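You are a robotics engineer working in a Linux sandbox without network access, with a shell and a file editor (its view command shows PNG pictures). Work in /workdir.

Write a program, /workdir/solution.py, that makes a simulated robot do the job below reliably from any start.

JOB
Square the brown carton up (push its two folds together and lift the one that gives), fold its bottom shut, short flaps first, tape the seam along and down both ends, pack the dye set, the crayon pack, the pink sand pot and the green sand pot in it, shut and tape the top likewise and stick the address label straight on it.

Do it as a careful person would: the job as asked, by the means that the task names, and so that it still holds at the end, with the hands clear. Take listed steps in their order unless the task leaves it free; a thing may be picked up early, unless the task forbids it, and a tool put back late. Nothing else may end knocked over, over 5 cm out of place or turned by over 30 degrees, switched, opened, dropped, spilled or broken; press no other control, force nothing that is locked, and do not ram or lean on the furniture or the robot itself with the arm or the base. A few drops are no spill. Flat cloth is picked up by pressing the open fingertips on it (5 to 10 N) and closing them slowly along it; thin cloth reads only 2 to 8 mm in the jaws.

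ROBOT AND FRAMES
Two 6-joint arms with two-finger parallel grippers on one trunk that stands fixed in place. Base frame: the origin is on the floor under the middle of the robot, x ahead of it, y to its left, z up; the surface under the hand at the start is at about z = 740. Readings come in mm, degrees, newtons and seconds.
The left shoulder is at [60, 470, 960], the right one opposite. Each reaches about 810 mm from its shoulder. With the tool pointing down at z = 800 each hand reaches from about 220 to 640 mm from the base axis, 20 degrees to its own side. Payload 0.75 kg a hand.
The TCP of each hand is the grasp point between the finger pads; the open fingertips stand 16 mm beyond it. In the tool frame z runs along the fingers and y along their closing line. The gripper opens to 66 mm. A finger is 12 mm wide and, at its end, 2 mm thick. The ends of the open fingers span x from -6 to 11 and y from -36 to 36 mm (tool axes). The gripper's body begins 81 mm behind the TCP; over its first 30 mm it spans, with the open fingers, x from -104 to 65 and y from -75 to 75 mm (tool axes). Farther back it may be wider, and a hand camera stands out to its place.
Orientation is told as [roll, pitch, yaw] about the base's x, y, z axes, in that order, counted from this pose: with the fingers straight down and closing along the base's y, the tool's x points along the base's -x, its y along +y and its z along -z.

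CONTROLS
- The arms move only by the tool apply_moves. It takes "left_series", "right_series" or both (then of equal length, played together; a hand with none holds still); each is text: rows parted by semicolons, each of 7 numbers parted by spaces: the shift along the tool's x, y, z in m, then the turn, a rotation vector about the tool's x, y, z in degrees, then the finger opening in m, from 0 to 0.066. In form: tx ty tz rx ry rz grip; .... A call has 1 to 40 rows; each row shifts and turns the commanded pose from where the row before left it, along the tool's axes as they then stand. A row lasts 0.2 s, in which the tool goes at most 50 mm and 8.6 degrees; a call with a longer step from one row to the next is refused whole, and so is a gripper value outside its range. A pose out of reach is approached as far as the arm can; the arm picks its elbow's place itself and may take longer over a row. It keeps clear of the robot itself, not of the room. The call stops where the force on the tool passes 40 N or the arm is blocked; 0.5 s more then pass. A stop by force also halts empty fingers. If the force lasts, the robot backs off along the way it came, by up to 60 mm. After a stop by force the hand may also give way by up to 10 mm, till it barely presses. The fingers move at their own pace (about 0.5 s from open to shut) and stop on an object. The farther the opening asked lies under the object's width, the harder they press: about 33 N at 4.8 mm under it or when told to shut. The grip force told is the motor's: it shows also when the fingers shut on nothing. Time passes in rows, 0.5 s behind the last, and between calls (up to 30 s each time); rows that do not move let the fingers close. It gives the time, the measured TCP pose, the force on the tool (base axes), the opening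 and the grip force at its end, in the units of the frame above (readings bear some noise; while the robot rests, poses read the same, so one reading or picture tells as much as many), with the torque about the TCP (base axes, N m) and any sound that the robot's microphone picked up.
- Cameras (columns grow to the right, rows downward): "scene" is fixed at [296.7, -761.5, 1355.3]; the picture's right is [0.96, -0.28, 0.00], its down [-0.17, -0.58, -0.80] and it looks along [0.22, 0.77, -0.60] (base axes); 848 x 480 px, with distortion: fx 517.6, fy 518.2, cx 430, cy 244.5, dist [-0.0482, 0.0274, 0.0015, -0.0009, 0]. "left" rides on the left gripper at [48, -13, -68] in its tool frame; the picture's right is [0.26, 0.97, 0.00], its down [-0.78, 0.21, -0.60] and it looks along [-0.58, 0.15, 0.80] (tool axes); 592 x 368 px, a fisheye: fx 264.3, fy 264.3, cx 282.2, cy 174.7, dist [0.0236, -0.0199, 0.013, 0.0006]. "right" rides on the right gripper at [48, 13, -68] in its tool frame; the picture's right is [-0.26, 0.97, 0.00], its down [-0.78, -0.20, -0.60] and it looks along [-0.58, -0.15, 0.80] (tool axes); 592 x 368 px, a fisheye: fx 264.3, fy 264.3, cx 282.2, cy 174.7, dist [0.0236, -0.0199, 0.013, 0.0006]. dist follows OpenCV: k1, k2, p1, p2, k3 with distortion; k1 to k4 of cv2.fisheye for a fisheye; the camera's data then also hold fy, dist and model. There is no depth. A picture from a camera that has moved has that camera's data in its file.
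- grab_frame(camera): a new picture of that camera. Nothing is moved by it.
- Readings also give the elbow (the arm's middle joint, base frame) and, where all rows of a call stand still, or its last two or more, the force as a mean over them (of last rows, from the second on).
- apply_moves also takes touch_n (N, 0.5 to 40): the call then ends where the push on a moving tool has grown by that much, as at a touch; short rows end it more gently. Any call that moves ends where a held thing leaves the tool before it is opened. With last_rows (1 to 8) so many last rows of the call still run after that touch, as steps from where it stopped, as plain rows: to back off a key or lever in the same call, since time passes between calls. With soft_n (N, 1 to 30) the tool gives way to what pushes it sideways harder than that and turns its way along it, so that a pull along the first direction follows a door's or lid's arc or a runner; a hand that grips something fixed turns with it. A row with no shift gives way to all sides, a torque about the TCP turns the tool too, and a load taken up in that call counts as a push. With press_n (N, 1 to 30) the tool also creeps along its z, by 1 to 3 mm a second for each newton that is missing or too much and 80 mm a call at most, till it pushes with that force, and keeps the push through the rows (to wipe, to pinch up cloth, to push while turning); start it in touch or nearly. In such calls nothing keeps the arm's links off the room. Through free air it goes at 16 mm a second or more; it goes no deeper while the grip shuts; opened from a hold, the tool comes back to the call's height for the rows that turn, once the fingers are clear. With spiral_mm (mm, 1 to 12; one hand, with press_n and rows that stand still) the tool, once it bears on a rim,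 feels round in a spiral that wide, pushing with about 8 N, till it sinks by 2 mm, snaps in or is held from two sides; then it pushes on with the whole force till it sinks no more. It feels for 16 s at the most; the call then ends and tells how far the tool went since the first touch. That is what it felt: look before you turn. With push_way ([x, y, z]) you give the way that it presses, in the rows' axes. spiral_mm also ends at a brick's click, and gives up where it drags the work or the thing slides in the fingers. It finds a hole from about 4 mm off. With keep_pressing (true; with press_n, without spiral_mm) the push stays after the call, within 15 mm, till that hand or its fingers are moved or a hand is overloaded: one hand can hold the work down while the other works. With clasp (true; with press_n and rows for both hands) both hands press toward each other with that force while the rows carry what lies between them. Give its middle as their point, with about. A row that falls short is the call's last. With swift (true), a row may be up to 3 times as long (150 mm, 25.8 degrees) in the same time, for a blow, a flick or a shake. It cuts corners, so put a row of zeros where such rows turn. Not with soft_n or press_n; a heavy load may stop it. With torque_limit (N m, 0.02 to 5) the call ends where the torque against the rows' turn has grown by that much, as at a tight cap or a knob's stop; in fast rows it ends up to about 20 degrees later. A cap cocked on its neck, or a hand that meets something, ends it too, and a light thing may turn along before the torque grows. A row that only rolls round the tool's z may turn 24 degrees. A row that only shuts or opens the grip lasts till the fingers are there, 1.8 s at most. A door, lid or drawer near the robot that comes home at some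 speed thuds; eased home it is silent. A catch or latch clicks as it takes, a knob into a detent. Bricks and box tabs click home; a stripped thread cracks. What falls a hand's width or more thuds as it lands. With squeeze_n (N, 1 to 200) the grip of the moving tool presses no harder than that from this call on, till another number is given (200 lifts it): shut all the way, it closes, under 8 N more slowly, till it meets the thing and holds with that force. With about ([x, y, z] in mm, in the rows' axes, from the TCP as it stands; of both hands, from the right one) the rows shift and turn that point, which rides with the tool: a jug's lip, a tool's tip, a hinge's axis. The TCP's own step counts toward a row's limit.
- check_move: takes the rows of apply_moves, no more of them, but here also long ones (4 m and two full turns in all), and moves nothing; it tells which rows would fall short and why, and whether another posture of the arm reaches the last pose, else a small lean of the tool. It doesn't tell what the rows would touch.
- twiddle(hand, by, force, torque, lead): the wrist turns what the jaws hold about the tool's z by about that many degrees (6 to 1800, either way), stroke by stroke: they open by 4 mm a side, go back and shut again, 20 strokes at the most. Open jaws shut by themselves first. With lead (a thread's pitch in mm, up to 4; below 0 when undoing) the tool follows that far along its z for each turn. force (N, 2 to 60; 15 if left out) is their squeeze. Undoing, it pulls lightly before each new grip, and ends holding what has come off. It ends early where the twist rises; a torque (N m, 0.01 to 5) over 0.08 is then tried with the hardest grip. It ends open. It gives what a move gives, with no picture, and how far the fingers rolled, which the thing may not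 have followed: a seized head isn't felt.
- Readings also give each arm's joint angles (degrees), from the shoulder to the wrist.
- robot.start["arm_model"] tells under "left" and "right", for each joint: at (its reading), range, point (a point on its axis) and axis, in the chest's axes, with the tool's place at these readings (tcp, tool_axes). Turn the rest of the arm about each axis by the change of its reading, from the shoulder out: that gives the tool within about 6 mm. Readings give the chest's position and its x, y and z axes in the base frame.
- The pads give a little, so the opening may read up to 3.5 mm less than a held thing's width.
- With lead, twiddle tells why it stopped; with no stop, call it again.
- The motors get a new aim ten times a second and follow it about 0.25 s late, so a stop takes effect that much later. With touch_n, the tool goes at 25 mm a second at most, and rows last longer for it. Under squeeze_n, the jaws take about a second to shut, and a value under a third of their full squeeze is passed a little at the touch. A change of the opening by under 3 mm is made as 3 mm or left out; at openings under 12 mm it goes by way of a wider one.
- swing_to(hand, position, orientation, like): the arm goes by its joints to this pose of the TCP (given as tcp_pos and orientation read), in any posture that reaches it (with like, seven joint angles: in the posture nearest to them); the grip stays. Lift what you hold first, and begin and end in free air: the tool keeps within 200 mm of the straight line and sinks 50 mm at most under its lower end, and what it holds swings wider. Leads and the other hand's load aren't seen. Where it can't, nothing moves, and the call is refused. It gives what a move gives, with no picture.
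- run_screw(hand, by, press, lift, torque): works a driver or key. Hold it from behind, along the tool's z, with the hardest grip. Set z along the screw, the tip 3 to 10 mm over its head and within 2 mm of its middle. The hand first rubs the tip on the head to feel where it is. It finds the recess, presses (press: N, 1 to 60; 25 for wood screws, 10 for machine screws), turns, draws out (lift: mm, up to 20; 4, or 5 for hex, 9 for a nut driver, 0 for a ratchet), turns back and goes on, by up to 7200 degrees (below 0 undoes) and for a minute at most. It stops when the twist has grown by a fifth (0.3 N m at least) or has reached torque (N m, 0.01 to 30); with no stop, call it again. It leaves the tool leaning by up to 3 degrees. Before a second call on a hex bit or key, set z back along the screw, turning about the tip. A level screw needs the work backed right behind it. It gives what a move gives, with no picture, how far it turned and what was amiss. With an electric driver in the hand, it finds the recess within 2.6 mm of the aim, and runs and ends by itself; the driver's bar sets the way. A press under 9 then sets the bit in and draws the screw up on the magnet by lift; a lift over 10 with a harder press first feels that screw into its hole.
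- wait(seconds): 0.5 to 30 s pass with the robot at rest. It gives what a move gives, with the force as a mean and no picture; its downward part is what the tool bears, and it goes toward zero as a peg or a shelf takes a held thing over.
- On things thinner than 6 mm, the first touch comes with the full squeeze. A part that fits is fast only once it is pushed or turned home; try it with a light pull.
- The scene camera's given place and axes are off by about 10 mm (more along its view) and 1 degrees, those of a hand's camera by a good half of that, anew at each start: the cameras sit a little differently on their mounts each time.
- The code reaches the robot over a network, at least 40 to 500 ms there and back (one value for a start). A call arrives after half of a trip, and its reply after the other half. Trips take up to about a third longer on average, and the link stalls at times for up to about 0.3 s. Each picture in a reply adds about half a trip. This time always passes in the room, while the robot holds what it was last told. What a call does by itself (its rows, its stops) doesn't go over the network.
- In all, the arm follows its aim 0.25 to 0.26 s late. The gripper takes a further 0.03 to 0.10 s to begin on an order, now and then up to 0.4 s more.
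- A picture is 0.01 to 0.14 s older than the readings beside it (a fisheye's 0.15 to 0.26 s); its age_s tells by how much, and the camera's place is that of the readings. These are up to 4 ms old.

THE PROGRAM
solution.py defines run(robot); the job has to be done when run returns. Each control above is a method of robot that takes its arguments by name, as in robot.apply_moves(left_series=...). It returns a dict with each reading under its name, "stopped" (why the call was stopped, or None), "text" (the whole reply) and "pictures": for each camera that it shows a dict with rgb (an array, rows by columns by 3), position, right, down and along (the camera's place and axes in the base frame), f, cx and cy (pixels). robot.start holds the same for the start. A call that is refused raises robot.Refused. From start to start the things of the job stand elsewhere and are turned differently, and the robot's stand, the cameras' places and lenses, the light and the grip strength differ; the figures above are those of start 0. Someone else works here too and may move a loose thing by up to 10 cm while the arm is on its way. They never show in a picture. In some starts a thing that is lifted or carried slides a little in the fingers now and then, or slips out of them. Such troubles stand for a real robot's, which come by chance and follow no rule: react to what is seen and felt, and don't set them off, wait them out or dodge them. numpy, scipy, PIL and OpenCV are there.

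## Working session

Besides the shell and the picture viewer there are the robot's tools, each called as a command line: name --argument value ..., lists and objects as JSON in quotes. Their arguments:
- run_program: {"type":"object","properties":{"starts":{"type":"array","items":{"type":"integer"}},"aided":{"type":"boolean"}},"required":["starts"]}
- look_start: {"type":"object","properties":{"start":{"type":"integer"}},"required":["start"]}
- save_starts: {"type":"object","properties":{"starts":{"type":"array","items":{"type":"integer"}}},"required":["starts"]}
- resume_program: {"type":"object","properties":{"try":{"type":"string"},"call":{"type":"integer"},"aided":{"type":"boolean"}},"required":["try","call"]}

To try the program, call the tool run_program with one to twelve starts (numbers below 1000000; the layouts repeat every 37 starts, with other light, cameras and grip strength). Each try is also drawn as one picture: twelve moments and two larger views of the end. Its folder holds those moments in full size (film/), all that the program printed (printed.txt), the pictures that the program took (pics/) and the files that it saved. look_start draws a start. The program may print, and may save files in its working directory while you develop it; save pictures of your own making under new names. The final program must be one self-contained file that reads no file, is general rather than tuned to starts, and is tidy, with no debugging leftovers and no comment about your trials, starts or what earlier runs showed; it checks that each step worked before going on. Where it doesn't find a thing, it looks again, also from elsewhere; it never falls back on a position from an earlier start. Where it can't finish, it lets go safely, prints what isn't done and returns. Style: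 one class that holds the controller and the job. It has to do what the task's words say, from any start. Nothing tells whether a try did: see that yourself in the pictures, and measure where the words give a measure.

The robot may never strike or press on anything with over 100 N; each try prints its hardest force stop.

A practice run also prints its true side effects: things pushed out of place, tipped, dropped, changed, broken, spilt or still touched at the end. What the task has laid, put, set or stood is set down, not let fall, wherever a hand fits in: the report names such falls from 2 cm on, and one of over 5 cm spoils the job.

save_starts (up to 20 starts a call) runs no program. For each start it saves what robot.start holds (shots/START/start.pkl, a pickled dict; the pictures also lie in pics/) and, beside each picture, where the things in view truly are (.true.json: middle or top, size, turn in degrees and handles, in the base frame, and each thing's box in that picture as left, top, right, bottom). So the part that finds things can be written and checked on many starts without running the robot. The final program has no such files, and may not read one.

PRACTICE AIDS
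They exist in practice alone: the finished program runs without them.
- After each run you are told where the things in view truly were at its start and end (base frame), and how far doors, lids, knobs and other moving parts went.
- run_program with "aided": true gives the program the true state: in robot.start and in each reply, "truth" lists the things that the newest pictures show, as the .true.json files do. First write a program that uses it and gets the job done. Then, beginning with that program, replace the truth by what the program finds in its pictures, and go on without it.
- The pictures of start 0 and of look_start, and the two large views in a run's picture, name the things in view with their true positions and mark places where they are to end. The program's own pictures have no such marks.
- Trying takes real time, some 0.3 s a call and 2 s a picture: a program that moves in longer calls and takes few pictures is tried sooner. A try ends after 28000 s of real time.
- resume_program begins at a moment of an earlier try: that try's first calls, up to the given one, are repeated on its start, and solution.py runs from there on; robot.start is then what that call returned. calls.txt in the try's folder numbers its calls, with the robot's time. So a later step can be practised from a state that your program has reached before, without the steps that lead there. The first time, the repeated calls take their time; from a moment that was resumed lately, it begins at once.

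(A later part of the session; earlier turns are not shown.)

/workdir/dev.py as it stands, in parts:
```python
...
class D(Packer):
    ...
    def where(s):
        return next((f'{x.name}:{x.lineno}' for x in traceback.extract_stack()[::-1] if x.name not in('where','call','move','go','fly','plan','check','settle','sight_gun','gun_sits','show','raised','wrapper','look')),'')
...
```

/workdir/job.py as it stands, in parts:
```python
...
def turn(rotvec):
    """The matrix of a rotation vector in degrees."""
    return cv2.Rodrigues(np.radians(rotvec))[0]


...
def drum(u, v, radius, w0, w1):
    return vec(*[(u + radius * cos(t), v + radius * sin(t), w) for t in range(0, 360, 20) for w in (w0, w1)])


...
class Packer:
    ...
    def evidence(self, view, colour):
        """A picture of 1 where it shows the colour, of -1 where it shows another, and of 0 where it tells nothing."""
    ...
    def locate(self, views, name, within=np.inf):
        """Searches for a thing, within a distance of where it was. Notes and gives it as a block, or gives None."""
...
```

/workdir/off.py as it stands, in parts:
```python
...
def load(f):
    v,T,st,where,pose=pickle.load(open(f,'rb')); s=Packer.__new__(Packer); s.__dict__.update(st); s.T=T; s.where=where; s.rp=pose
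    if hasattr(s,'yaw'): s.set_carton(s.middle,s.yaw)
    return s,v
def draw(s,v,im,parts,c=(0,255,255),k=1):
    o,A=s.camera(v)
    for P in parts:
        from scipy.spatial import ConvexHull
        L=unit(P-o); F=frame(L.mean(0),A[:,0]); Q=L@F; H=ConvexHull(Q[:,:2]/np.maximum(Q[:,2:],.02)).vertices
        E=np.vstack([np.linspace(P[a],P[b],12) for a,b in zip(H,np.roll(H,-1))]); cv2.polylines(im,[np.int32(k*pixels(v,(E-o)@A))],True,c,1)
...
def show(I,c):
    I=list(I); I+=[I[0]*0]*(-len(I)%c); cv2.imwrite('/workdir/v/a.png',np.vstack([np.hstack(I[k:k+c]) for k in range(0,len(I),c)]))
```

```bash
cd /workdir
for s in 0 1 6 8; do echo == $s; grep -E "TRUE LEVER|SEEN tape" runs/082_start$s/log.txt | cut -c1-90 | sed 's/   TRUE LEVER//;s/   SEEN tape gun/\nGUN/' | tr '\n' ' ' | sed 's/GUN/\nGUN/g; s/  */ /g'; echo; done; ./lg2 082_start0 296 350 140 | grep -v "hover\|find_carton"
```

```text
== 0
 
GUN [ 502.5 -548. 10. ] err [ 8.5 -2. 0. ] 0.73 
GUN [ 503.5 -545. 10. ] err [9.5 1. 0. ] 0.68 [184.2 -33.5 14.6] turn [-2.4 1.7 0.5] [185.3 -35.7 13.8] turn [-0.5 2.1 -0. ] [189.3 -33.5 15. ] turn [1.2 1.1 0.4] 
GUN [ 508. -547. 11.] err [8. 0. 0.] 0.67 [184. -32.5 15.6] turn [-1.4 1.3 0.4] [185.2 -33.1 13.8] turn [-0.3 2.1 0.6] [183.8 -32.1 12.1] turn [1.3 1.6 0.3] 
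GUN [ 498.5 -547.5 10.5] err [9.5 0.5 0.5] 0.67 [181.5 -33.6 24.7] turn [ 1.7 -2. 0.2] [184.2 -34.4 28.1] turn [-0.7 -2. 0.4] [181.8 -34.2 25.3] turn [ 0.1 -2.1 0. ] 
GUN [ 500. -553. 10.] err [ 9. -1. -1.] 0.66 [181.8 -36.2 9.9] turn [ 1.8 2.1 -0.4] [185.3 -36.2 12.3] turn [ 0.1 2.3 -0.4] [183.4 -34.2 12.3] turn [1.5 1.5 0.1] 
== 1
 
GUN [ 455. -536. 9.5] err [11. 10. -0.5] 0.73 
GUN [ 455.5 -539. 9.5] err [11.5 7. -0.5] 0.67 [179.8 -29.5 31.8] turn [-0.7 -2. 0.7] [179.4 -29.8 33.2] turn [-0.2 -1.7 0.6] [179.2 -28.4 34.1] turn [-0.1 -2.9 1.2] 
GUN [ 459. -540. 9.5] err [11. 10. 1.5] 0.69 [178.4 -26.1 35.4] turn [-0.7 -2.7 0.8] [176.3 -28.7 34.9] turn [-0.2 -1.9 0.5] [178. -23.4 38.7] turn [-1.2 -3.6 1.6] 
== 6
 
GUN [ 502.5 -545. 10. ] err [8.5 1. 0. ] 0.77 
GUN [ 501.5 -545. 10.5] err [7.5 1. 0.5] 0.75 [182. -32.3 17.8] turn [0.5 0.7 0. ] [181. -32.8 18.9] turn [-1.1 1. 0.3] [182.5 -30.2 15.9] turn [0.9 0.9 0.7] 
GUN [ 501.5 -549.5 10.5] err [9.5 0.5 0.5] 0.74 [182.3 -32.5 18.2] turn [ 0.8 0.8 -0.1] [181.3 -32. 18.5] turn [0.1 1.4 0.4] [183.8 -28.7 19.4] turn [0.2 0.6 1. ] 
== 8
 
GUN [ 449.5 -551.5 9. ] err [ 5.5 -5.5 -1. ] 0.74 
GUN [ 453. -552. 9.] err [ 9. -6. -1.] 0.74 [177.5 -34.5 12.8] turn [0.5 1.2 0.1] [180.2 -34.1 13.2] turn [-0.1 0.8 0.2] [178.3 -33.8 14. ] turn [-0.6 1.1 0.2] 
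GUN [ 449. -555. 9.] err [ 6. -7. -2.] 0.73 [181.8 -32.3 19.2] turn [-0.2 -0.3 0.1] [183.4 -31.8 18.6] turn [-0.7 -0.2 0.5] [184.5 -33.2 20.8] turn [-1.4 -0.5 -0.1] 
   SEEN dye set [571.5 385.5  -9.5] err [-18.5   9.5   0.5] 0.54
[298|664] transfer:1100 l 601,383,756 e 1,2,1 g66 F3  
[299|665] transfer:1102 l 600,383,755 e 1,2,0 g49 F5  
[300|667] transfer:1103 l 599,383,816 e -0,2,1 g49 F6  
[301|669] bring:1092 l 598,382,943 e -2,1,-0 g49 F5  
[302|673] bring:1092 l 424,39,942 e -3,-1,-1 g49 F11  
[303|675] bring:1094 l 428,40,798 e 2,-1,7 g50 F12   | 396,27,790 y93 t90 bbf90 fbf90 lbf90 lw88 rbf92
[304|677] bring:1095 l 433,38,781 e 6,-2,20 g49 F25   | 398,24,790 y93 t90 bbf90 fbf90 lbf90 lw88 rbf91
[305|679] transfer:1113 l 432,39,772 e 5,-1,11 g62 F12   | 398,22,790 y93 t90 bbf90 fbf90 lbf90 lw88 rbf91
[306|681] transfer:1114 l 426,40,943 e -0,0,-0 g62 F5  
   SEEN pink sand pot [369.5 362.  -10. ] err [-1.5  5.   0. ] 0.50
[310|692] transfer:1100 l 368,363,760 e -2,1,1 g66 F3  
[311|694] transfer:1102 l 368,364,759 e -2,2,-0 g49 F9  
[312|696] transfer:1103 l 370,364,818 e 0,2,-1 g49 F5  
[313|697] bring:1092 l 368,362,944 e -2,0,1 g49 F5  
[314|704] bring:1092 l 426,37,941 e -1,1,-2 g49 F12  
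[315|705] bring:1094 l 427,37,824 e 0,1,-2 g49 F2  
[316|707] bring:1095 l 432,33,814 e 4,-3,18 g49 F19  
[317|709] transfer:1113 l 428,37,795 e 1,1,-1 g62 F3  
[318|711] transfer:1114 l 427,35,942 e -1,-1,-1 g62 F13  
   SEEN green sand pot [536.  95. -10.] err [1. 6. 0.] 0.54
[322|720] transfer:1100 l 555,97,834 e 19,2,75 g66 F10 stopped in row 6 (left hand): the force on the tool passed its limit at 44 N (the rea
TROUBLE 322 stopped in row 6 (left hand): the force on the tool passed its limit at 44 N (the readings are from after the  {}
[324|721] transfer:1113 l 555,96,834 e 0,-0,1 g62 F1  
[325|723] transfer:1114 l 545,104,938 e 0,1,-5 g62 F6  
   SEEN green sand pot [534.  94. -10.] err [-1.  5.  0.] 0.40
   SEEN green sand pot [533.  95. -20.] err [-2.  6.  0.] 0.38
[333|737] transfer:1100 l 534,97,758 e 1,2,-1 g66 F4   | 387,22,790 y97 t90 bbf90 fbf90 lbf90 lw88 rbf91
[334|738] transfer:1102 l 534,97,758 e 1,2,-1 g49 F5  
[335|740] transfer:1103 l 532,96,817 e -1,1,-2 g49 F4   | 386,22,790 y98 t90 bbf90 fbf90 lbf90 lw88 rbf91
[336|742] bring:1092 l 532,94,946 e -1,-1,3 g49 F5  
[337|747] bring:1092 l 370,29,942 e 0,1,-1 g49 F10  
[338|749] bring:1094 l 370,29,824 e 0,1,-2 g48 F2  
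[339|751] bring:1095 l 369,30,795 e -1,1,-1 g48 F4  
[340|752] transfer:1113 l 369,30,792 e -1,2,-4 g62 F10  
[341|755] transfer:1114 l 369,30,941 e 1,-0,-2 g62 F13  
[342|756] shove:1150 l 369,30,942 e 1,-0,-1 g62 F13  
[343|760] shove:1150 l 369,166,923 e 1,0,-2 g66 F2  
[344|762] shove:1151 l 369,162,800 e -0,1,0 g66 F2  
[345|764] shove:1152 l 375,111,800 e -0,-0,0 g66 F7   | 392,-8,790 y96 t90 bbf90 fbf90 lbf90 lw88 rbf91
[346|766] shove:1153 l 371,141,931 e -0,-0,1 g66 F3  
   CARTON open guess [392.  -6. -82.] seen [392.5  -4.5 -85.2   0. ] err [ 0.5  3.  -1.2] share 0.78 392,-8,790 y96 t90 bbf90 fbf90 lbf90 lw
STEP 6 folding the top call 350 wall 1652 cpu 16
```

```bash
cd /workdir && cat off.py; ls runs/082_start0 | head -100 | tr '\n' ' '; ./lg2 082_start0 500 528 150
```

```text
"""offline helpers: load a saved hand picture with the controller's state"""
import sys,glob; sys.path.insert(0,'/workdir')
from dev import *
def load(f):
    v,T,st,where,pose=pickle.load(open(f,'rb')); s=Packer.__new__(Packer); s.__dict__.update(st); s.T=T; s.where=where; s.rp=pose
    if hasattr(s,'yaw'): s.set_carton(s.middle,s.yaw)
    return s,v
def draw(s,v,im,parts,c=(0,255,255),k=1):
    o,A=s.camera(v)
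    for P in parts:
        from scipy.spatial import ConvexHull
        L=unit(P-o); F=frame(L.mean(0),A[:,0]); Q=L@F; H=ConvexHull(Q[:,:2]/np.maximum(Q[:,2:],.02)).vertices
        E=np.vstack([np.linspace(P[a],P[b],12) for a,b in zip(H,np.roll(H,-1))]); cv2.polylines(im,[np.int32(k*pixels(v,(E-o)@A))],True,c,1)
def gunpose(s):
    from scipy.optimize import least_squares
    t=s.T['red tape gun']; G=vec(*t['centre']); hd=vec(*t['handles'][0])-G; R0=s.rp[1]@GUN_AXES
    f=lambda x:(lambda R:np.r_[R@vec(-93.4,-17,0)-hd,np.degrees(np.arccos(np.clip(R[2,2],-1,1)))-t['tilt'],np.hypot(*R[:2,0])*wrap(bearing(R[:,0])-t['yaw'])])(turn(x)@R0)
    return G,turn(least_squares(f,np.zeros(3)+.01).x)@R0
def show(I,c):
    I=list(I); I+=[I[0]*0]*(-len(I)%c); cv2.imwrite('/workdir/v/a.png',np.vstack([np.hstack(I[k:k+c]) for k in range(0,len(I),c)]))
032_left.pkl 044_left.pkl 056_left.pkl 057_right.pkl 065_left.pkl 066_right.pkl 074_left.pkl 075_right.pkl 091_left.pkl 092_right.pkl 102_left.pkl 103_right.pkl 162_left.pkl 163_right.pkl 169_right.pkl 175_right.pkl 176_left.pkl 178_right.pkl 179_left.pkl 188_right.pkl 189_left.pkl 210_left.pkl 211_right.pkl 220_left.pkl 221_right.pkl 227_right.pkl 233_right.pkl 234_left.pkl 236_right.pkl 237_left.pkl 243_right.pkl 244_left.pkl 264_left.pkl 265_right.pkl 278_left.pkl 279_right.pkl 282_left.pkl 294_left.pkl 297_left.pkl 309_left.pkl 321_left.pkl 329_left.pkl 332_left.pkl 349_left.pkl 350_right.pkl 395_left.pkl 396_right.pkl 402_right.pkl 408_right.pkl 409_left.pkl 411_right.pkl 412_left.pkl 420_right.pkl 421_left.pkl 446_left.pkl 447_right.pkl 455_left.pkl 456_right.pkl 465_right.pkl 471_right.pkl 472_left.pkl 474_right.pkl 475_left.pkl 483_right.pkl 484_left.pkl 505_left.pkl calls.txt film film.png lay.pkl log.txt pics printed.txt solution.py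 states.pkl [500|1116] leave_gun:932 r 467,-569,757 e 2,-1,-3 g46 F1  roller 589,164,-71 RO 175,-33,12 
[501|1118] leave_gun:934 r 468,-569,961 e 4,-1,1 g46 F3  
[502|1120] tape:1025 l 368,66,902 e 1,-3,0 g66 F4   | 380,-14,790 y-79 t90 bbf90 btf90 fbf90 ftf90 lbf90 ltf91 lw87 rbf91 rtf94
STEP 8 the label call 502 wall 2750 cpu 20
[503|1121] hover:672 l 365,68,961 e -2,-0,1 g66 F3 r 468,-569,966 e 4,-0,6 g46 F6  
[504|1126] hover:672 l 524,263,885 e -0,-0,-1 g34 F3 r 399,-329,1004 e -1,1,4 g66 F6  
   SEEN label [ 576.   249.5 -103. ] err [-2.   5.5  0. ] 0.63
[506|1128] take_label:1185 l 522,263,815 e -0,1,-1 g34 F4  
[507|1130] take_label:1187 l 547,257,816 e 1,1,0 g34 F5  
[508|1132] take_label:1188 l 544,258,824 e 0,1,0 g0 F7  
[509|1136] take_label:1189 l 504,268,933 e -0,2,-1 g0 F4  
[510|1137] stick_label:1206 l 505,266,965 e 1,0,0 g0 F4 r 401,-329,1005 e 1,1,5 g66 F3  
[511|1142] stick_label:1206 l 352,-35,949 e -1,0,-1 g0 F3 r 377,-160,923 e -0,0,3 g44 F2  
[512|1147] stick_label:1208 l 343,9,856 e -1,-2,1 g0 F4   | 379,-12,790 y-80 t90 bbf90 btf90 fbf90 ftf90 lbf90 ltf91 lw87 rbf91 rtf94
[513|1149] stick_label:1209 r 357,-62,856 e -2,-0,1 g44 F5  
[514|1150] stick_label:1210 r 361,-63,854 e 2,-1,-0 g44 F5  
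[515|1151] stick_label:1210 r 359,-62,855 e 1,1,0 g44 F5  
[516|1153] press:1203 r 357,-52,854 e -0,1,2 g44 F6  
[517|1154] press:1204 r 357,-53,846 e 1,1,6 g44 F22   | 379,-11,790 y-80 t90 bbf90 btf90 fbf90 ftf90 lbf90 ltf91 lw87 rbf91 rtf94
[518|1156] press:1203 r 349,-23,852 e -2,0,0 g44 F5  
[519|1158] press:1204 r 351,-23,846 e -0,0,6 g44 F19   | 379,-11,790 y-79 t90 bbf90 btf90 fbf90 ftf90 lbf90 ltf91 lw87 rbf91 rtf94
[520|1160] stick_label:1213 l 344,13,855 e 0,0,0 g12 F8  
[521|1166] stick_label:1214 l 327,94,921 e -1,-1,1 g12 F7  
[522|1167] press:1203 r 345,-2,852 e -2,1,1 g44 F6  
[523|1169] press:1204 r 346,-3,845 e -1,0,5 g44 F19  
[524|1171] press:1203 r 341,14,851 e -3,1,-0 g44 F6  
[525|1172] press:1204 r 341,13,845 e -3,1,5 g44 F21  
[526|1174] press:1203 r 338,31,852 e -2,1,0 g44 F6  
[527|1176] press:1204 r 339,31,845 e -2,1,4 g44 F20  
[528|1177] stick_label:1217 r 337,33,902 e -4,3,1 g44 F4  
END call 528
```

```bash
cd /workdir && ./lg2 082_start0 268 297 175 | cut -c1-175; cat pm.py; python3 - <<'EOF'
from off import *
for n in ('278_left','294_left','309_left','321_left','349_left'):
    s,v=load(f'runs/082_start0/{n}.pkl'); print(n,s.where,s.middle,s.yaw,{k:(t['centre'],t['yaw'],t.get('tilt')) for k,t in s.T.items() if k[:4] in('dye ','cray','sand')})
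EOF
python3 pm.py '082_start0/349_left+082_start0/350_right' 2 1
```

```text
[268|598] turn_over:1039 l 355,115,853 e 1,-0,3 g66 F5 r 403,-136,852 e -1,1,2 g66 F5  
[269|599] turn_over:1040 l 354,114,850 e -0,-1,0 g66 F5  
[270|601] turn_over:1041 l 358,105,847 e 2,3,-3 g66 F16 r 405,-127,850 e 4,-3,0 g66 F13   | 376,-14,864 y103 t90 bbf90 fbf90 lbf93 lw88 rbf95
[271|604] turn_over:1042 l 355,102,922 e -2,-0,-3 g66 F7 r 400,-124,923 e -2,0,-2 g66 F9   | 374,-14,914 y103 t90 bbf90 fbf90 lbf93 lw88 rbf95
[272|612] turn_over:1044 l 356,104,922 e -0,1,-3 g66 F9 r 399,-123,922 e -3,2,-3 g66 F8   | 380,-12,932 y98 t91 bbf90 fbf90 lbf92 lw88 rbf94
[273|616] turn_over:1046 l 353,133,815 e 0,0,-1 g66 F12 r 399,-93,818 e 1,1,2 g66 F10   | 383,4,860 y98 t90 bbf90 fbf90 lbf91 lw88 rbf92
[274|618] turn_over:1047 l 346,156,804 e -2,1,-2 g66 F6 r 403,-116,805 e 0,1,-2 g66 F7  
[275|620] turn_over:1048 l 341,189,930 e -1,-1,0 g66 F3 r 411,-149,930 e 2,1,0 g66 F4   | 386,20,790 y98 t90 bbf90 fbf90 lbf91 lw88 rbf92
[276|622] find_carton:687 l 342,191,974 e -0,1,1 g66 F4 r 411,-150,975 e 1,0,2 g66 F4  
[277|625] find_carton:687 l 326,211,1014 e -0,1,1 g66 F5 r 324,-170,1015 e -1,1,2 g66 F6  
   CARTON open guess [375.8  19.7 -78.8] seen [387.8  23.7 -82.    2. ] err [1.3 3.7 0. ] share 0.87 386,20,790 y98 t90 bbf90 fbf90 lbf91 lw88 rbf92
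[280|627] hover:672 l 326,210,1014 e 0,1,1 g66 F4 r 324,-170,1015 e -2,0,2 g66 F6  
[281|631] hover:672 l 482,300,814 e -0,-2,0 g66 F3 r 400,-329,1002 e -0,1,2 g66 F2  
   SEEN crayon pack [ 454.   289.5 -160. ] err [-3.   4.5  1. ] 0.65
[283|634] transfer:1100 l 481,298,750 e 1,-1,2 g66 F3  
[284|636] transfer:1102 l 481,298,748 e 1,-1,-0 g51 F6  
[285|638] transfer:1103 l 479,300,809 e -1,1,0 g51 F6  
[286|639] bring:1092 l 481,300,944 e 0,1,1 g51 F4  
[287|643] bring:1092 l 435,-11,940 e -2,1,-3 g51 F9  
[288|645] bring:1094 l 436,-11,787 e -1,0,-1 g51 F3  
[289|647] bring:1095 l 445,-12,772 e 8,0,13 g51 F16   | 388,20,792 y98 t91 bbf90 fbf90 lbf91 lw88 rbf92
[290|648] transfer:1113 l 446,-11,771 e 8,0,12 g62 F16   | 388,20,792 y98 t91 bbf90 fbf90 lbf90 lw88 rbf92
[291|651] transfer:1114 l 437,-11,942 e -0,0,-1 g62 F4   | 386,20,790 y98 t90 bbf90 fbf90 lbf90 lw88 rbf92
[292|652] hover:672 l 437,-11,950 e -0,1,-0 g62 F5 r 401,-329,1002 e 1,1,2 g66 F2  
[293|657] hover:672 l 619,376,821 e 1,1,1 g66 F3 r 401,-329,1002 e 1,1,2 g66 F1  
   SEEN dye set [575. 385. -12.] err [-15.   9.  -2.] 0.44
[295|659] hover:672 l 619,376,953 e 1,1,3 g66 F3 r 401,-329,1002 e 1,1,2 g66 F1  
[296|661] hover:672 l 604,380,818 e 2,0,-2 g66 F2 r 401,-329,1002 e 1,1,2 g66 F2  
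   SEEN dye set [571.5 385.5  -9.5] err [-18.5   9.5   0.5] 0.54
"""pm.py dir cols scale [x0,y0,x1,y1] [glob]: montage of saved hand pictures"""
import sys,glob,pickle,cv2,numpy as np,os
sys.path.insert(0,'/workdir')
F=[f for d in sys.argv[1].split('+') for f in sorted(glob.glob('runs/'+d+'.pkl'))]; c=int(sys.argv[2]); sc=float(sys.argv[3]); I=[]
for f in F:
    im=pickle.load(open(f,'rb'))[0]['rgb'][...,::-1]
    if len(sys.argv)>4: x0,y0,x1,y1=map(int,sys.argv[4].split(',')); im=im[y0:y1,x0:x1]
    im=cv2.resize(im,None,fx=sc,fy=sc,interpolation=cv2.INTER_AREA); cv2.putText(im,f.split('start')[1][:-4],(3,12),0,.4,(0,255,255)); I.append(im)
I+=[I[0]*0]*(-len(I)%c); cv2.imwrite('v/a.png',np.vstack([np.hstack(I[k:k+c]) for k in range(0,len(I),c)]))
278_left find_carton:688 [375.8  19.7   0. ] -78.75 {'dye set': ([590.0, 376.0, 756.0], 170.0, 0), 'crayon pack': ([457.0, 285.0, 751.0], -161.0, 0), 'sand pot 0': ([371.0, 357.0, 759.0], -169.0, 0), 'sand pot 1': ([535.0, 89.0, 759.0], -62.0, 0)}
294_left hover:673 [387.8  23.7   0. ] -82.0 {'dye set': ([590.0, 376.0, 756.0], 170.0, 0), 'crayon pack': ([418.0, -21.0, 758.0], -174.0, 0), 'sand pot 0': ([371.0, 357.0, 759.0], -169.0, 0), 'sand pot 1': ([535.0, 89.0, 759.0], -62.0, 0)}
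309_left hover:673 [387.8  23.7   0. ] -82.0 {'dye set': ([419.0, 37.0, 770.0], -173.0, 31), 'crayon pack': ([427.0, -20.0, 758.0], -176.0, 0), 'sand pot 0': ([371.0, 357.0, 759.0], -169.0, 0), 'sand pot 1': ([535.0, 89.0, 759.0], -62.0, 0)}
321_left hover:673 [387.8  23.7   0. ] -82.0 {'dye set': ([421.0, 36.0, 760.0], -175.0, 0), 'crayon pack': ([427.0, -20.0, 758.0], -176.0, 0), 'sand pot 0': ([369.0, 357.0, 943.0], -169.0, 0), 'sand pot 1': ([535.0, 89.0, 759.0], -62.0, 0)}
349_left find_carton:688 [392.  -6.   0.] -82.0 {'dye set': ([421.0, 36.0, 760.0], -175.0, 0), 'crayon pack': ([422.0, -50.0, 758.0], -173.0, 0), 'sand pot 0': ([369.0, 357.0, 943.0], -169.0, 0), 'sand pot 1': ([375.0, -3.0, 795.0], 156.0, 0)}
```

View /workdir/v/a.png

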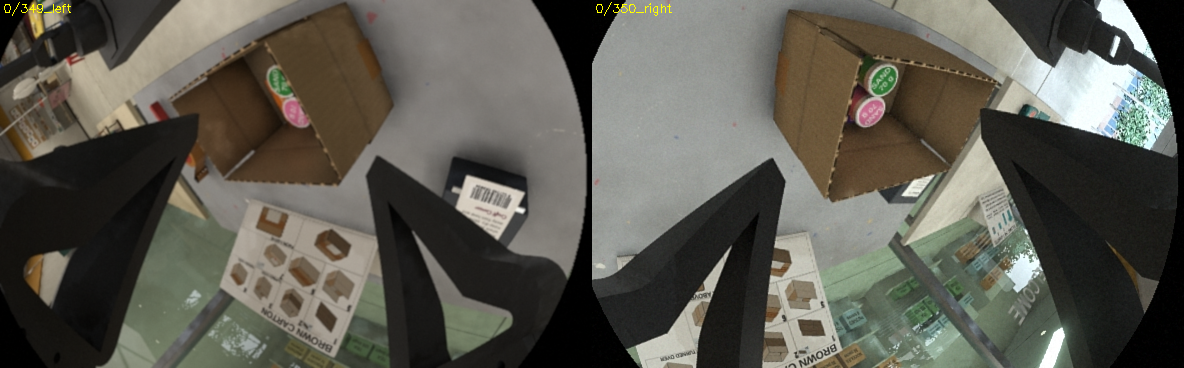

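```bash
cd /workdir && export OMP_NUM_THREADS=1 && python3 - <<'EOF'
from off import *
I=[]
for n,name in (('082_start0/297_left','dye set'),('082_start0/282_left','crayon pack'),('082_start0/321_left','green sand pot'),('082_start7/032_left','crayon pack')):
    s,v=load(f'runs/{n}.pkl'); im=v['rgb'][...,::-1].copy(); b=s.locate([v],name,130)
    col=LOOKS[name][0]; e=s.evidence(v,col)
    draw(s,v,im,[b['p']+P@turn(b['yaw']*Z).T for P in LOOKS[name][2]])
    I+=[im[:250,100:480],cv2.cvtColor(np.uint8((e+1)*127),cv2.COLOR_GRAY2BGR)[:250,100:480]]
show(I,4)
EOF
```

```text
(no output)
```

View /workdir/v/a.png

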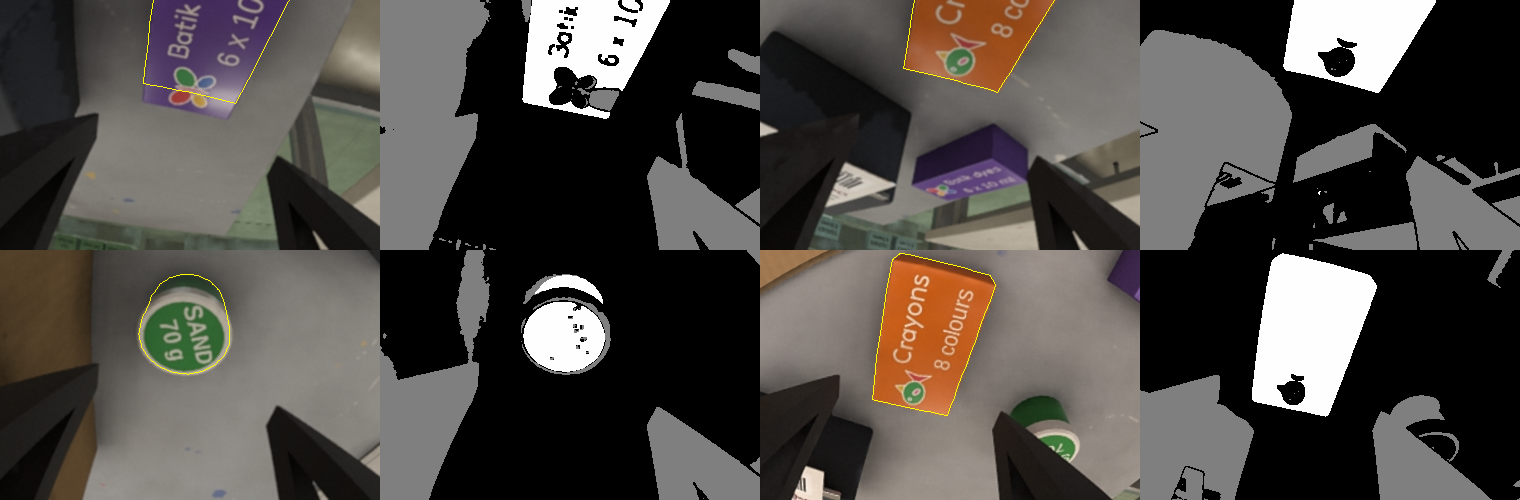

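```bash
cd /workdir && export OMP_NUM_THREADS=1 && python3 - <<'EOF'
from off import *
I=[]
for n in ('082_start0/176_left','082_start0/179_left','082_start0/189_left','082_start0/409_left','082_start0/412_left','082_start0/421_left'):
    s,v=load(f'runs/{n}.pkl'); im=v['rgb'][...,::-1].copy()
    p,R=s.rp; G=R@GUN_AXES; o=p+R@GUN_AXES@vec(182,-33,20)-G@vec(141,-50,29)
    draw(s,v,im,[o+P@G.T for P in LOOKS['tape gun'][2]])
    I+=[im[:300,50:550]]
show(I,3)
EOF
```

```text
(no output)
```

View /workdir/v/a.png

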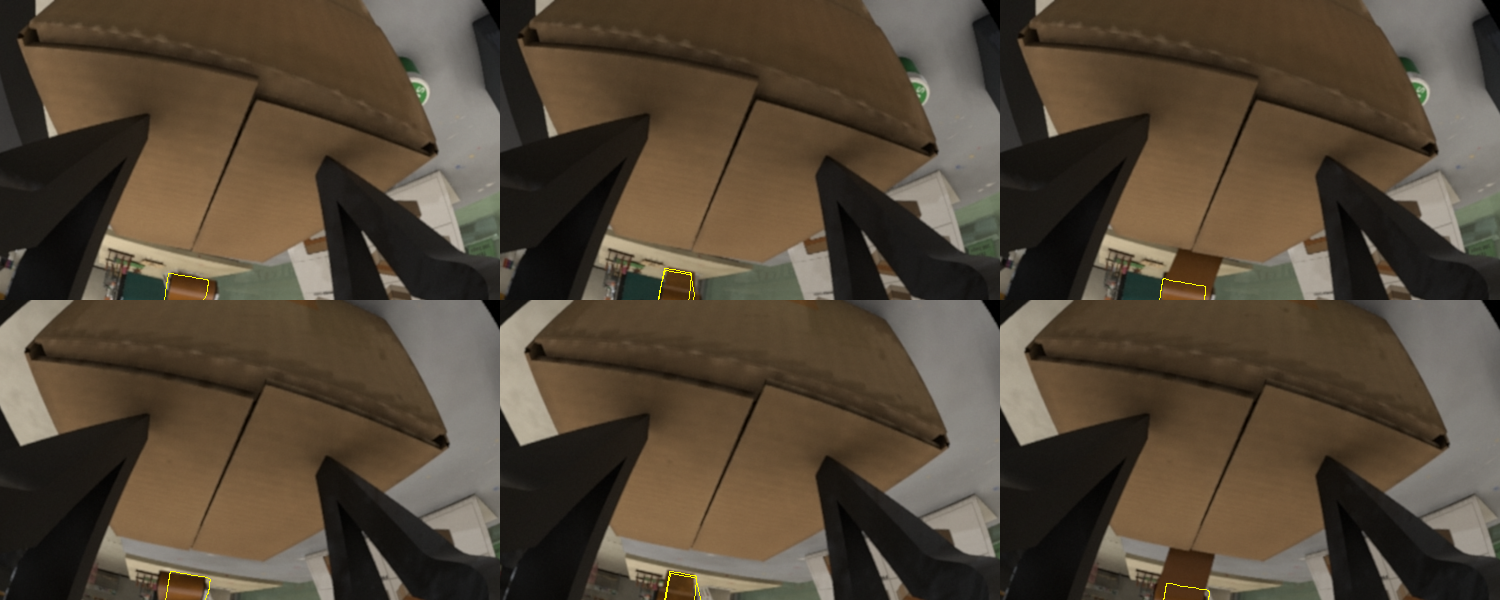

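```bash
cd /workdir && export OMP_NUM_THREADS=1 && python3 - <<'EOF'
from off import *
I=[]
F=[f for k in (0,1,6,8) for f in sorted(glob.glob(f'runs/082_start{k}/*_left.pkl'))]
F=[f for f in F if load(f)[0].where.startswith('tape_half')]
print(len(F))
for f in F[:3]+F[9:12]+F[12:18]+F[18:21]+F[24:27]:
    s,v=load(f); im=cv2.resize(v['rgb'][...,::-1],None,fx=2,fy=2,interpolation=cv2.INTER_CUBIC)
    p,R=s.rp; G=R@GUN_AXES; o=p+R@GUN_AXES@vec(182,-33,20)-G@vec(141,-50,29)
    draw(s,v,im,[o+drum(141,-50,12.5,4,54)@G.T],k=2)
    I+=[im[460:,340:600]]
show(I,6)
EOF
```

```text
30
```

View /workdir/v/a.png

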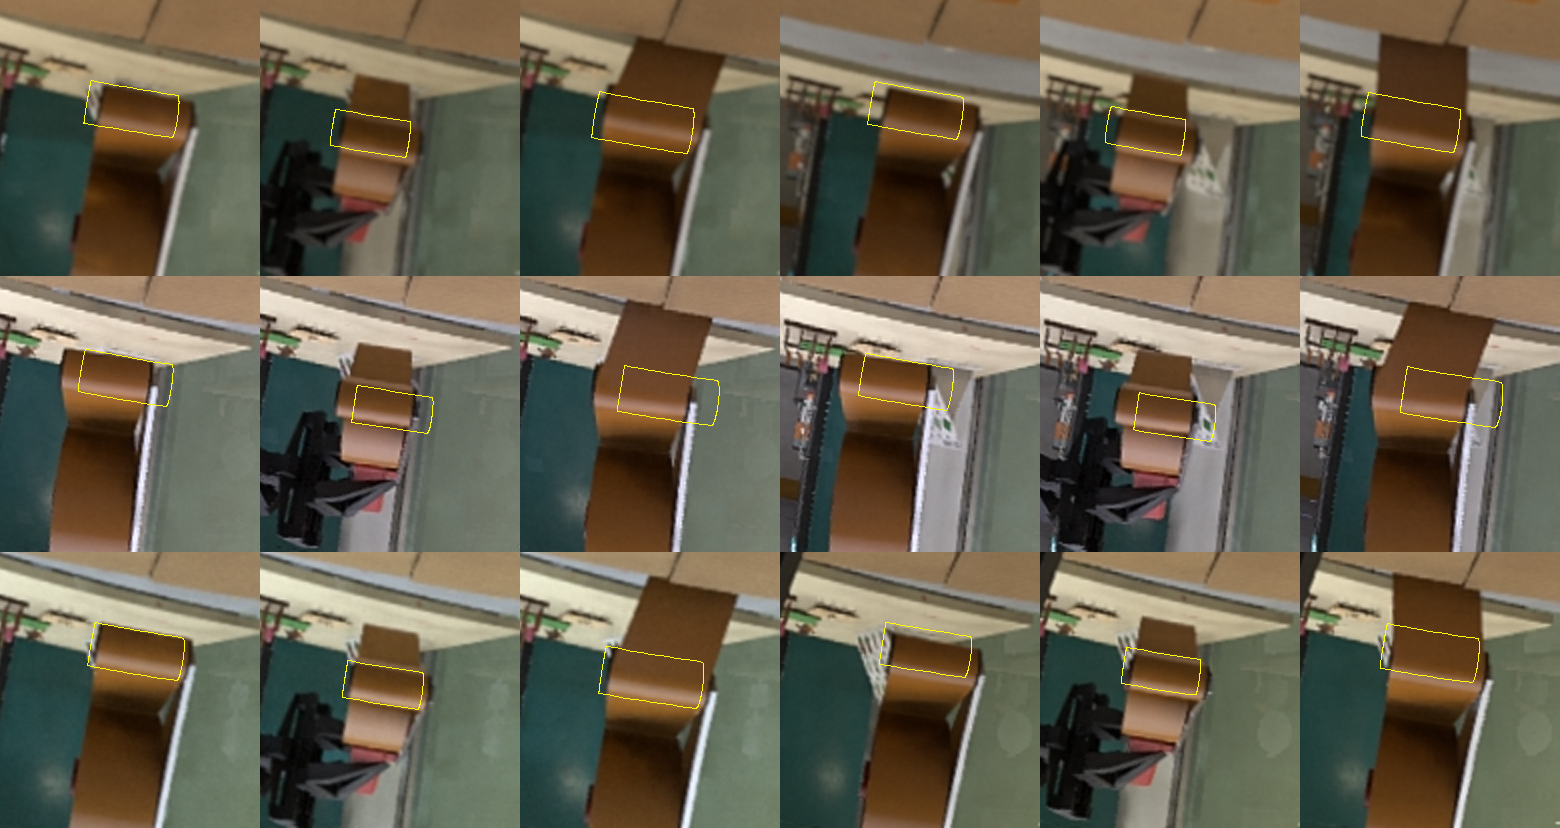

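```bash
cd /workdir && ./lg2 082_start8 252 275 190; echo; ./lg2 082_start1 262 268 170; grep -h "SEEN" runs/082_start{0,1,6,8}/log.txt | grep -v "tape gun" | cut -c9-80 | awk '{print}' | tr -s ' ' | sed 's/\[[^]]*\] err//' | tr '\n' ';' | cut -c1-2500
```

```text
[252|546] tape_half:967 l 366,69,917 e 2,4,2 g66 F24 r 460,-328,924 e 0,-0,-1 g22 F2  roller 142,-5,-27 RO 187,-33,24 
[253|548] dab:946 r 458,-319,921 e 1,-0,-3 g22 F11  roller 133,-5,-28 RO 186,-34,24 
[254|549] dab:946 r 455,-313,922 e -2,3,-3 g22 F11  roller 126,-6,-29 RO 187,-33,23 rip
[255|552] tape_half:971 l 366,69,918 e 2,4,2 g66 F23 r 461,-336,1007 e 1,-1,-3 g22 F9  roller 155,-5,34 RO 187,-36,26 
[256|557] tape_half:972 r 438,-212,1128 e -0,0,-2 g22 F10  roller 129,-7,44 RO 186,-36,26 
   TRUE LEVER [184.5 -33.2  20.8] turn [-1.4 -0.5 -0.1]
[259|559] tape_half:974 r 434,-186,1110 e 1,0,-1 g22 F2  roller 101,-6,25 RO 186,-36,27 
[260|560] dab:946 r 433,-185,1102 e -0,1,0 g22 F2  roller 99,-8,18 RO 187,-37,28 
[261|561] dab:946 r 433,-186,1098 e -0,0,-2 g22 F1  roller 100,-5,13 RO 187,-37,24 
[262|562] dab:946 r 433,-185,1096 e 0,1,0 g22 F4  roller 99,-8,12 RO 187,-37,28 rip
[263|564] tape_half:979 r 433,-157,1097 e 2,-2,1 g22 F6  roller 72,1,11 RO 187,-37,27 rip
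[264|566] tape_half:979 r 432,-161,1077 e 1,-2,0 g22 F6  roller 43,-1,12 RO 187,-38,27 rip
[265|568] tape_half:979 r 428,-132,1076 e 2,-2,-1 g22 F6  roller 11,2,13 RO 187,-39,26 rip
[266|570] tape_half:979 r 423,-103,1076 e 3,-2,-1 g22 F6  roller -18,3,12 RO 187,-38,27 rip
[267|571] tape_half:986 r 420,-103,1110 e 3,0,-3 g22 F8  roller -17,0,46 RO 187,-37,25 
[268|574] tape_half:987 r 433,-183,1023 e 1,0,4 g22 F4  roller -7,-4,64 RO 190,-35,29 
[269|577] tape_half:988 r 470,-391,1036 e -1,0,-1 g22 F7  roller 204,-9,72 RO 191,-35,26 snap
[270|586] put_gun:918 r 417,-571,946 e 0,-0,-0 g22 F7  roller 531,107,49 RO 184,-24,25 
[271|588] put_gun:918 r 446,-571,936 e 0,-1,-1 g22 F7  roller 596,132,45 RO 182,-24,22 
[272|591] put_gun:919 r 418,-575,793 e 4,1,6 g0 F1 stopped in row 8 (right hand): the held thing left the tool; the commanded pose is now the measured one roller 670,103,-145 RO 184,-101,-27
TROUBLE 272 stopped in row 8 (right hand): the held thing left the tool; the commanded pose is now the measured one {'red tape gun': ([472.0, -607.0, 769.0], 5.0, 0)}
[274|592] leave_gun:932 r 418,-576,793 e 0,-1,-0 g46 F3  roller 670,103,-145 RO 185,-99,-27 
[275|594] leave_gun:934 r 418,-575,959 e -0,-0,-1 g46 F4  

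[262|520] tape_half:988 r 478,-383,1039 e 2,-4,1 g22 F6  roller 209,-1,74 RO 172,-29,37 snap
[263|528] put_gun:918 r 434,-566,937 e -0,-1,1 g22 F7  roller 522,130,48 RO 169,-35,28 
[264|530] put_gun:918 r 462,-561,925 e 1,-2,1 g22 F7  roller 586,158,44 RO 170,-42,32 
[265|533] put_gun:919 r 434,-565,775 e 4,-1,1 g22 F1  roller 583,129,-105 RO 170,-39,32 
[266|535] put_gun:920 r 427,-565,747 e 5,0,12 g22 F13 stopped in row 7 (right hand): the force on the tool passed its limit at 41 N (the readings are from after the stop)
TROUBLE 266 stopped in row 7 (right hand): the force on the tool passed its limit at 41 N (the readings are from after the {'red tape gun': ([453.0, -548.0, 773.0], 10.0,
[268|538] put_gun:918 r 460,-557,916 e -1,2,-7 g22 F9  roller 586,157,30 RO 170,-42,31  | 379,-20,864 y100 t90 bbf90 fbf90 lbf95 lw87 rbf95
pink sand pot  [-2. 5.5 0. ] 0.62;green sand pot  [1. 5.5 0. ] 0.65;dye set  [-0.5 5. 0. ] 0.83;crayon pack  [-1.5 7. 0.5] 0.88;flat carton  [1.1 0.8 1.5] 0.92;label  [0. 6.5 0. ] 0.69;dye set  [-1.5 1. 0.5] 0.68;pink sand pot  [-1. 4. 0.] 0.54;crayon pack  [-3. 4.5 1. ] 0.65;dye set  [-15. 9. -2.] 0.44;dye set  [-18.5 9.5 0.5] 0.54;pink sand pot  [-1.5 5. 0. ] 0.50;green sand pot  [1. 6. 0.] 0.54;green sand pot  [-1. 5. 0.] 0.40;green sand pot  [-2. 6. 0.] 0.38;label  [-2. 5.5 0. ] 0.63;pink sand pot  [-2.5 6.5 0. ] 0.57;green sand pot  [-5. 4.5 0. ] 0.66;dye set  [-4.5 6. 0.5] 0.80;crayon pack  [-2. 5. 0.] 0.83;flat carton  [3.5 4.2 1.5] 0.90;label  [-2.5 8. 0.5] 0.65;crayon pack  [-2. 7. 1.5] 0.72;green sand pot  [-5.5 4.5 0. ] 0.59;pink sand pot  [-1.5 6.5 0. ] 0.22;pink sand pot  [-3.5 1.5 0. ] 0.60;green sand pot  [-1.5 2.5 0. ] 0.66;dye set  [-3.5 3.5 0.5] 0.82;crayon pack  [-1. 1.5 1. ] 0.85;flat carton  [ 3. -1.6 1. ] 0.92;label  [-1. 4. 1.]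 0.60;crayon pack  [-2.5 2.5 0.5] 0.78;pink sand pot  [-1.5 1.5 0. ] 0.56;green sand pot  [-1.5 3.5 0. ] 0.46;crayon pack  [-5. 5.5 -0.5] 0.75;crayon pack  [-5. 5.5 0. ] 0.76;crayon pack  [-4.5 5. 1. ] 0.76;pink sand pot  [ 6.5 -1. 0. ] 0.67;green sand pot  [ 7. -2. 0.] 0.71;dye set  [ 5.5 -1.5 0. ] 0.85;crayon pack  [ 6. -2.5 -1. ] 0.87;flat carton  [ 4. -4.5 0. ] 0.92;label  [ 7.5 -3. -0.5] 0.66;dye set  [ 5.5 -1.5 0. ] 0.72;crayon pack  [ 5.5 -2. -1. ] 0.77;pink sand pot  [ 6. -2. 0.] 0.58;green sand pot  [ 6.5 -2. 0. ] 0.51;crayon pack  [10. 0.5 -1. ] 0.75;crayon pack  [ 6.5 -2. 0. ] 0.81;crayon pack  [ 7.5 -1. -0.5] 0.82;
```

```bash
cd /workdir && cat lay.py plan.py dry.py build.sh ed.py; ls lay | tr '\n' ' '; python3 - <<'EOF'
import json,glob
for n in range(37):
    T={}
    for f in sorted(glob.glob(f'/workdir/shots/{n}/**/*.true.json',recursive=True)):
        d=json.load(open(f)); d=d if isinstance(d,list) else d.get('things',d)
        for t in d: T[t['name']+(str(round(t['centre'][0])) if 'pot' in t['name'] else '')]=t
    g=lambda k:'%4d,%4d,%4d'%(*T[k]['centre'][:2],T[k]['yaw']) if k in T else '      ?       '
    print(n,'lab',g('address label'),'flat',g('brown carton'),'leaf',g('leaflet'),'gun',g('red tape gun'),sum(k[:4] in('dye ','cray','sand') for k in T))
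EOF
```

```text
import json,glob,pickle,numpy as np
L={}
for i in range(37):
    T={}
    for c in ('scene','left','right'):
        for t in json.load(open(f'/workdir/shots/{i}/pics/000_{c}.true.json'))['things']:
            n=t['name']
            if n=='sand pot': n+=' 1' if 'sand pot 0' in T and T['sand pot 0']['centre']!=t['centre'] else ' 0'
            T[n]=t
    L[i]=T
"""plan.py last starts...: dry run of the job on stored layouts, with a drawing"""
import sys,os; sys.path.insert(0,'/workdir')
from sweep import *
import copy
def one(i):
    s=D(Mock(str(i))); s.W=set(); o=io.StringIO(); s.take_stock(); T0=copy.deepcopy(s.things); t=time.time()
    with contextlib.redirect_stdout(o):
        s.check=lambda g,t:g or ('room' in t or 'no hand' in t) and 1/0 if 0 else (None if g or not('room' in t or 'no hand' in t) else Packer.check(s,g,'   '+t[6:]))
        tr(s,s.make_room); T1=copy.deepcopy(s.things)
        tr(s,lambda:s.go_on(2,int(sys.argv[1])))
    im=np.full((230,560,3),255,np.uint8); px=lambda P:np.int32(np.c_[(560-P[:,1])/2.4,(720-P[:,0])/2.4])
    def dr(b,c,t=1): cv2.polylines(im,[cv2.convexHull(px(corners(b)))],True,c,t)
    for b in getattr(s,'zones',[]): dr(b,(200,200,200))
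    for b in T0.values(): dr(b,(255,0,0))
    for b in T1.values(): dr(b,(0,0,255))
    dr(s.place,(0,160,0)); cv2.polylines(im,[px(vec((720,s.edges[1]),s.edges,(s.edges[0],-780)))],False,0); cv2.putText(im,str(i),(5,15),0,.5,0)
    W=sorted(w for w in s.W if not w.startswith(('HANDS NEAR 10','HANDS NEAR 0@fold_long')))
    return f'{i} '+' '.join(l for l in o.getvalue().split('\n') if l.startswith(('STA','PLA')))+f" parks {o.getvalue().count('PARKED')} {time.time()-t:.0f}s "+'; '.join(W).replace('HANDS NEAR','HN'),im
if __name__=='__main__':
    R=Pool(2).map(one,[int(a) for a in sys.argv[2:]])
    for o,_ in R: print(o)
    I=[r[1] for r in R]; I+=[I[0]*0]*(-len(I)%3); cv2.imwrite('/workdir/v/a.png',np.vstack([np.hstack(I[k:k+3]) for k in range(0,len(I),3)]))
"""kinematic dry run of solution.py: python3 dry.py [start|state]"""
import sys,pickle,json,runpy,os
os.environ['DRY']='1'; sys.path.insert(0,'/workdir'); os.system('bash /workdir/build.sh')
from job import *
from lib import rpy,ori
class Mock:
    class Refused(Exception): pass
    def __init__(s,arg):
        s.arg=arg
        s.shot=pickle.load(open('/workdir/shots/9/start.pkl','rb'))
        if arg.isdigit():
            s.shot=pickle.load(open(f'/workdir/shots/{arg}/start.pkl','rb')); s.start=dict(s.shot); T=[]
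            for c in ('scene','left','right'): T+=json.load(open(f'/workdir/shots/{arg}/pics/000_{c}.true.json'))['things']
            s.start['truth']=T
        else:
            import dev; d=dev.load_state((arg.split('/')[0],int(arg.split('/')[1])) if '/' in arg else arg); s.start=d.get('r') or d['reply']; s.start['truth']=list(d['T'].values())
        s.r=dict(s.start); s.r['stopped']=None; s.r.pop('truth'); s.r.pop('heard',None)
        s.P={h:(vec(*s.r[h+'_tcp_pos']),ori(s.r[h+'_orientation'])) for h in HANDS}
        if not arg.isdigit(): s.P=dict(d.get('cmd') or d['aim'])
        s.Q={h:np.delete(vec(*s.r[h+'_joint angles']),2) for h in HANDS}
    def apply_moves(s,**kw):
        s.r=dict(s.r); n=0
        for h in HANDS:
            if h+'_series' in kw:
                p,R=s.P[h]; rows=kw[h+'_series'].split(';'); n=len(rows)
                for row in rows:
                    v=vec(*map(float,row.split())); p=p+R@v[:3]*1000; R=R@turn(v[3:6]); q=Packer.follow(None,h,p+TIP*R[:,2],R,s.Q[h])
                    if q is None: print('DRY: aim out of reach',h,p,file=sys.stderr)
                    else: s.Q[h]=q
                s.P[h]=(p,R); s.r[h+'_tcp_pos']=list(p); s.r[h+'_orientation']=list(rpy(R)); s.r[h+'_joint angles']=list(np.insert(s.Q[h],2,0))
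        s.r['time_s']+=n*.2+.8; s.r['stopped']=None
        return s.r
    def swing_to(s,hand,position,orientation,like):
        s.P[hand]=(vec(*position),ori(orientation)); return s.apply_moves(**{hand+'_series':'0 0 0 0 0 0 0'})
    def wait(s,seconds): s.r['time_s']+=seconds; return s.r
    def grab_frame(s,camera): return {'pictures':{camera:s.shot['pictures'][camera]}}
if __name__!='__main__': raise_=None
else:
  os.makedirs('/tmp/dry',exist_ok=True); os.chdir('/tmp/dry')
  m=Mock(sys.argv[1] if len(sys.argv)>1 else '9'); t0=m.r['time_s']
  try: runpy.run_path("/workdir/solution.py")["run"](m)
  except RuntimeError as e:
      import traceback; print("FAIL",e,[f"{x.name}:{x.lineno}" for x in traceback.extract_tb(e.__traceback__)][1:5])
  print('dry ok, time',m.r['time_s']-t0,file=sys.stderr)
  #!/bin/bash
cat /workdir/src/*.py > /workdir/job.py
def sub(f,a,b,n=1):
    f=f if '.' in f else 'src/'+[x for x in __import__('os').listdir('src') if x[0]==f][0]
    s=open(f).read(); assert s.count(a)>=1,(f,a); open(f,'w').write(s.replace(a,b) if n==0 else s.replace(a,b,n))
def between(f,a,b,new):
    f=f if '.' in f else 'src/'+[x for x in __import__('os').listdir('src') if x[0]==f][0]
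    s=open(f).read(); i=s.index(a); j=s.index(b,i) if b else len(s); open(f,'w').write(s[:i]+new+s[j:])
0.pkl 1.pkl 10.pkl 11.pkl 2.pkl 3.pkl 4.pkl 5.pkl 6.pkl 7.pkl 8.pkl 9.pkl 0 lab  578, 244,-103 flat  464,-141,-104 leaf       ?        gun       ?        4
1 lab  601, 114, -89 flat  412,-152, -95 leaf  760,-188, -81 gun       ?        4
2 lab  555,  90, -90 flat       ?        leaf       ?        gun       ?        4
3 lab  600,  49, -67 flat  444,-247, -67 leaf       ?        gun       ?        4
4 lab  544,  37, -79 flat  419,-223,  13 leaf       ?        gun       ?        4
5 lab  634, 144,-117 flat  480,-150,-113 leaf       ?        gun       ?        4
6 lab  642, 158,-104 flat  478,-139, -80 leaf       ?        gun       ?        4
7 lab  563, 171, -92 flat  365,  30, -54 leaf       ?        gun       ?        4
8 lab  555, 140, -90 flat  410,-125, -90 leaf       ?        gun       ?        4
9 lab  611, 151,-103 flat  437, -64, -93 leaf       ?        gun       ?        4
10 lab  535,  58, -63 flat  346,-218, -89 leaf       ?        gun       ?        4
11 lab  442, 181, -83 flat  334,-193, -57 leaf       ?        gun       ?        4
12 lab  548, 116,-108 flat       ?        leaf       ?        gun       ?        4
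13 lab  439, 242,-106 flat  341, -85, -91 leaf       ?        gun       ?        4
14 lab  633,  94,-105 flat  471,-189, -79 leaf       ?        gun       ?        4
15 lab  605, 240, -90 flat  460, -25, -90 leaf       ?        gun       ?        4
16 lab  568, 104,-105 flat  390,-116, -94 leaf       ?        gun       ?        4
17 lab  517, 253,-114 flat  371,-139, -82 leaf       ?        gun       ?        4
18 lab  544, 111, -77 flat  378,-259, -97 leaf       ?        gun       ?        4
19 lab  597, 113,-103 flat       ?        leaf       ?        gun       ?        4
20 lab  621, 102, -56 flat       ?        leaf       ?        gun       ?        4
21 lab  634, 127, -88 flat  518,-209, -85 leaf       ?        gun       ?        4
22 lab  561, 207,-104 flat  402,-158, -67 leaf       ?        gun       ?        4
23 lab  555, 140, -90 flat  410,-125, -90 leaf       ?        gun       ?        4
24 lab  522,  92, -77 flat  367,-237, -97 leaf  712,-372, -95 gun       ?        4
25 lab  541,  58,-101 flat  417,-223, -56 leaf       ?        gun       ?        4
26 lab  648, -97, -81 flat  460,-268, -63 leaf       ?        gun  494,-646,  10 4
27 lab  609, 137,-113 flat  436,-184, -88 leaf       ?        gun       ?        4
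28 lab  596,  58, -98 flat  383,-138, -85 leaf       ?        gun       ?        4
29 lab  555, 190, -90 flat  410, -75, -90 leaf       ?        gun       ?        4
30 lab  616,  40, -91 flat       ?        leaf       ?        gun       ?        4
31 lab  655, 140, -90 flat  510,-125, -90 leaf       ?        gun       ?        4
32 lab  619,  85, -79 flat  403, -98, -95 leaf       ?        gun       ?        4
33 lab  599, -11, -61 flat  499,-232, -55 leaf       ?        gun       ?        4
34 lab  660, 109,-106 flat  383,-157, -78 leaf       ?        gun       ?        4
35 lab  531, 205, -63 flat  370,-135, -74 leaf       ?        gun       ?        4
36 lab  555, 140, -90 flat  410,-125, -90 leaf       ?        gun       ?        4
```

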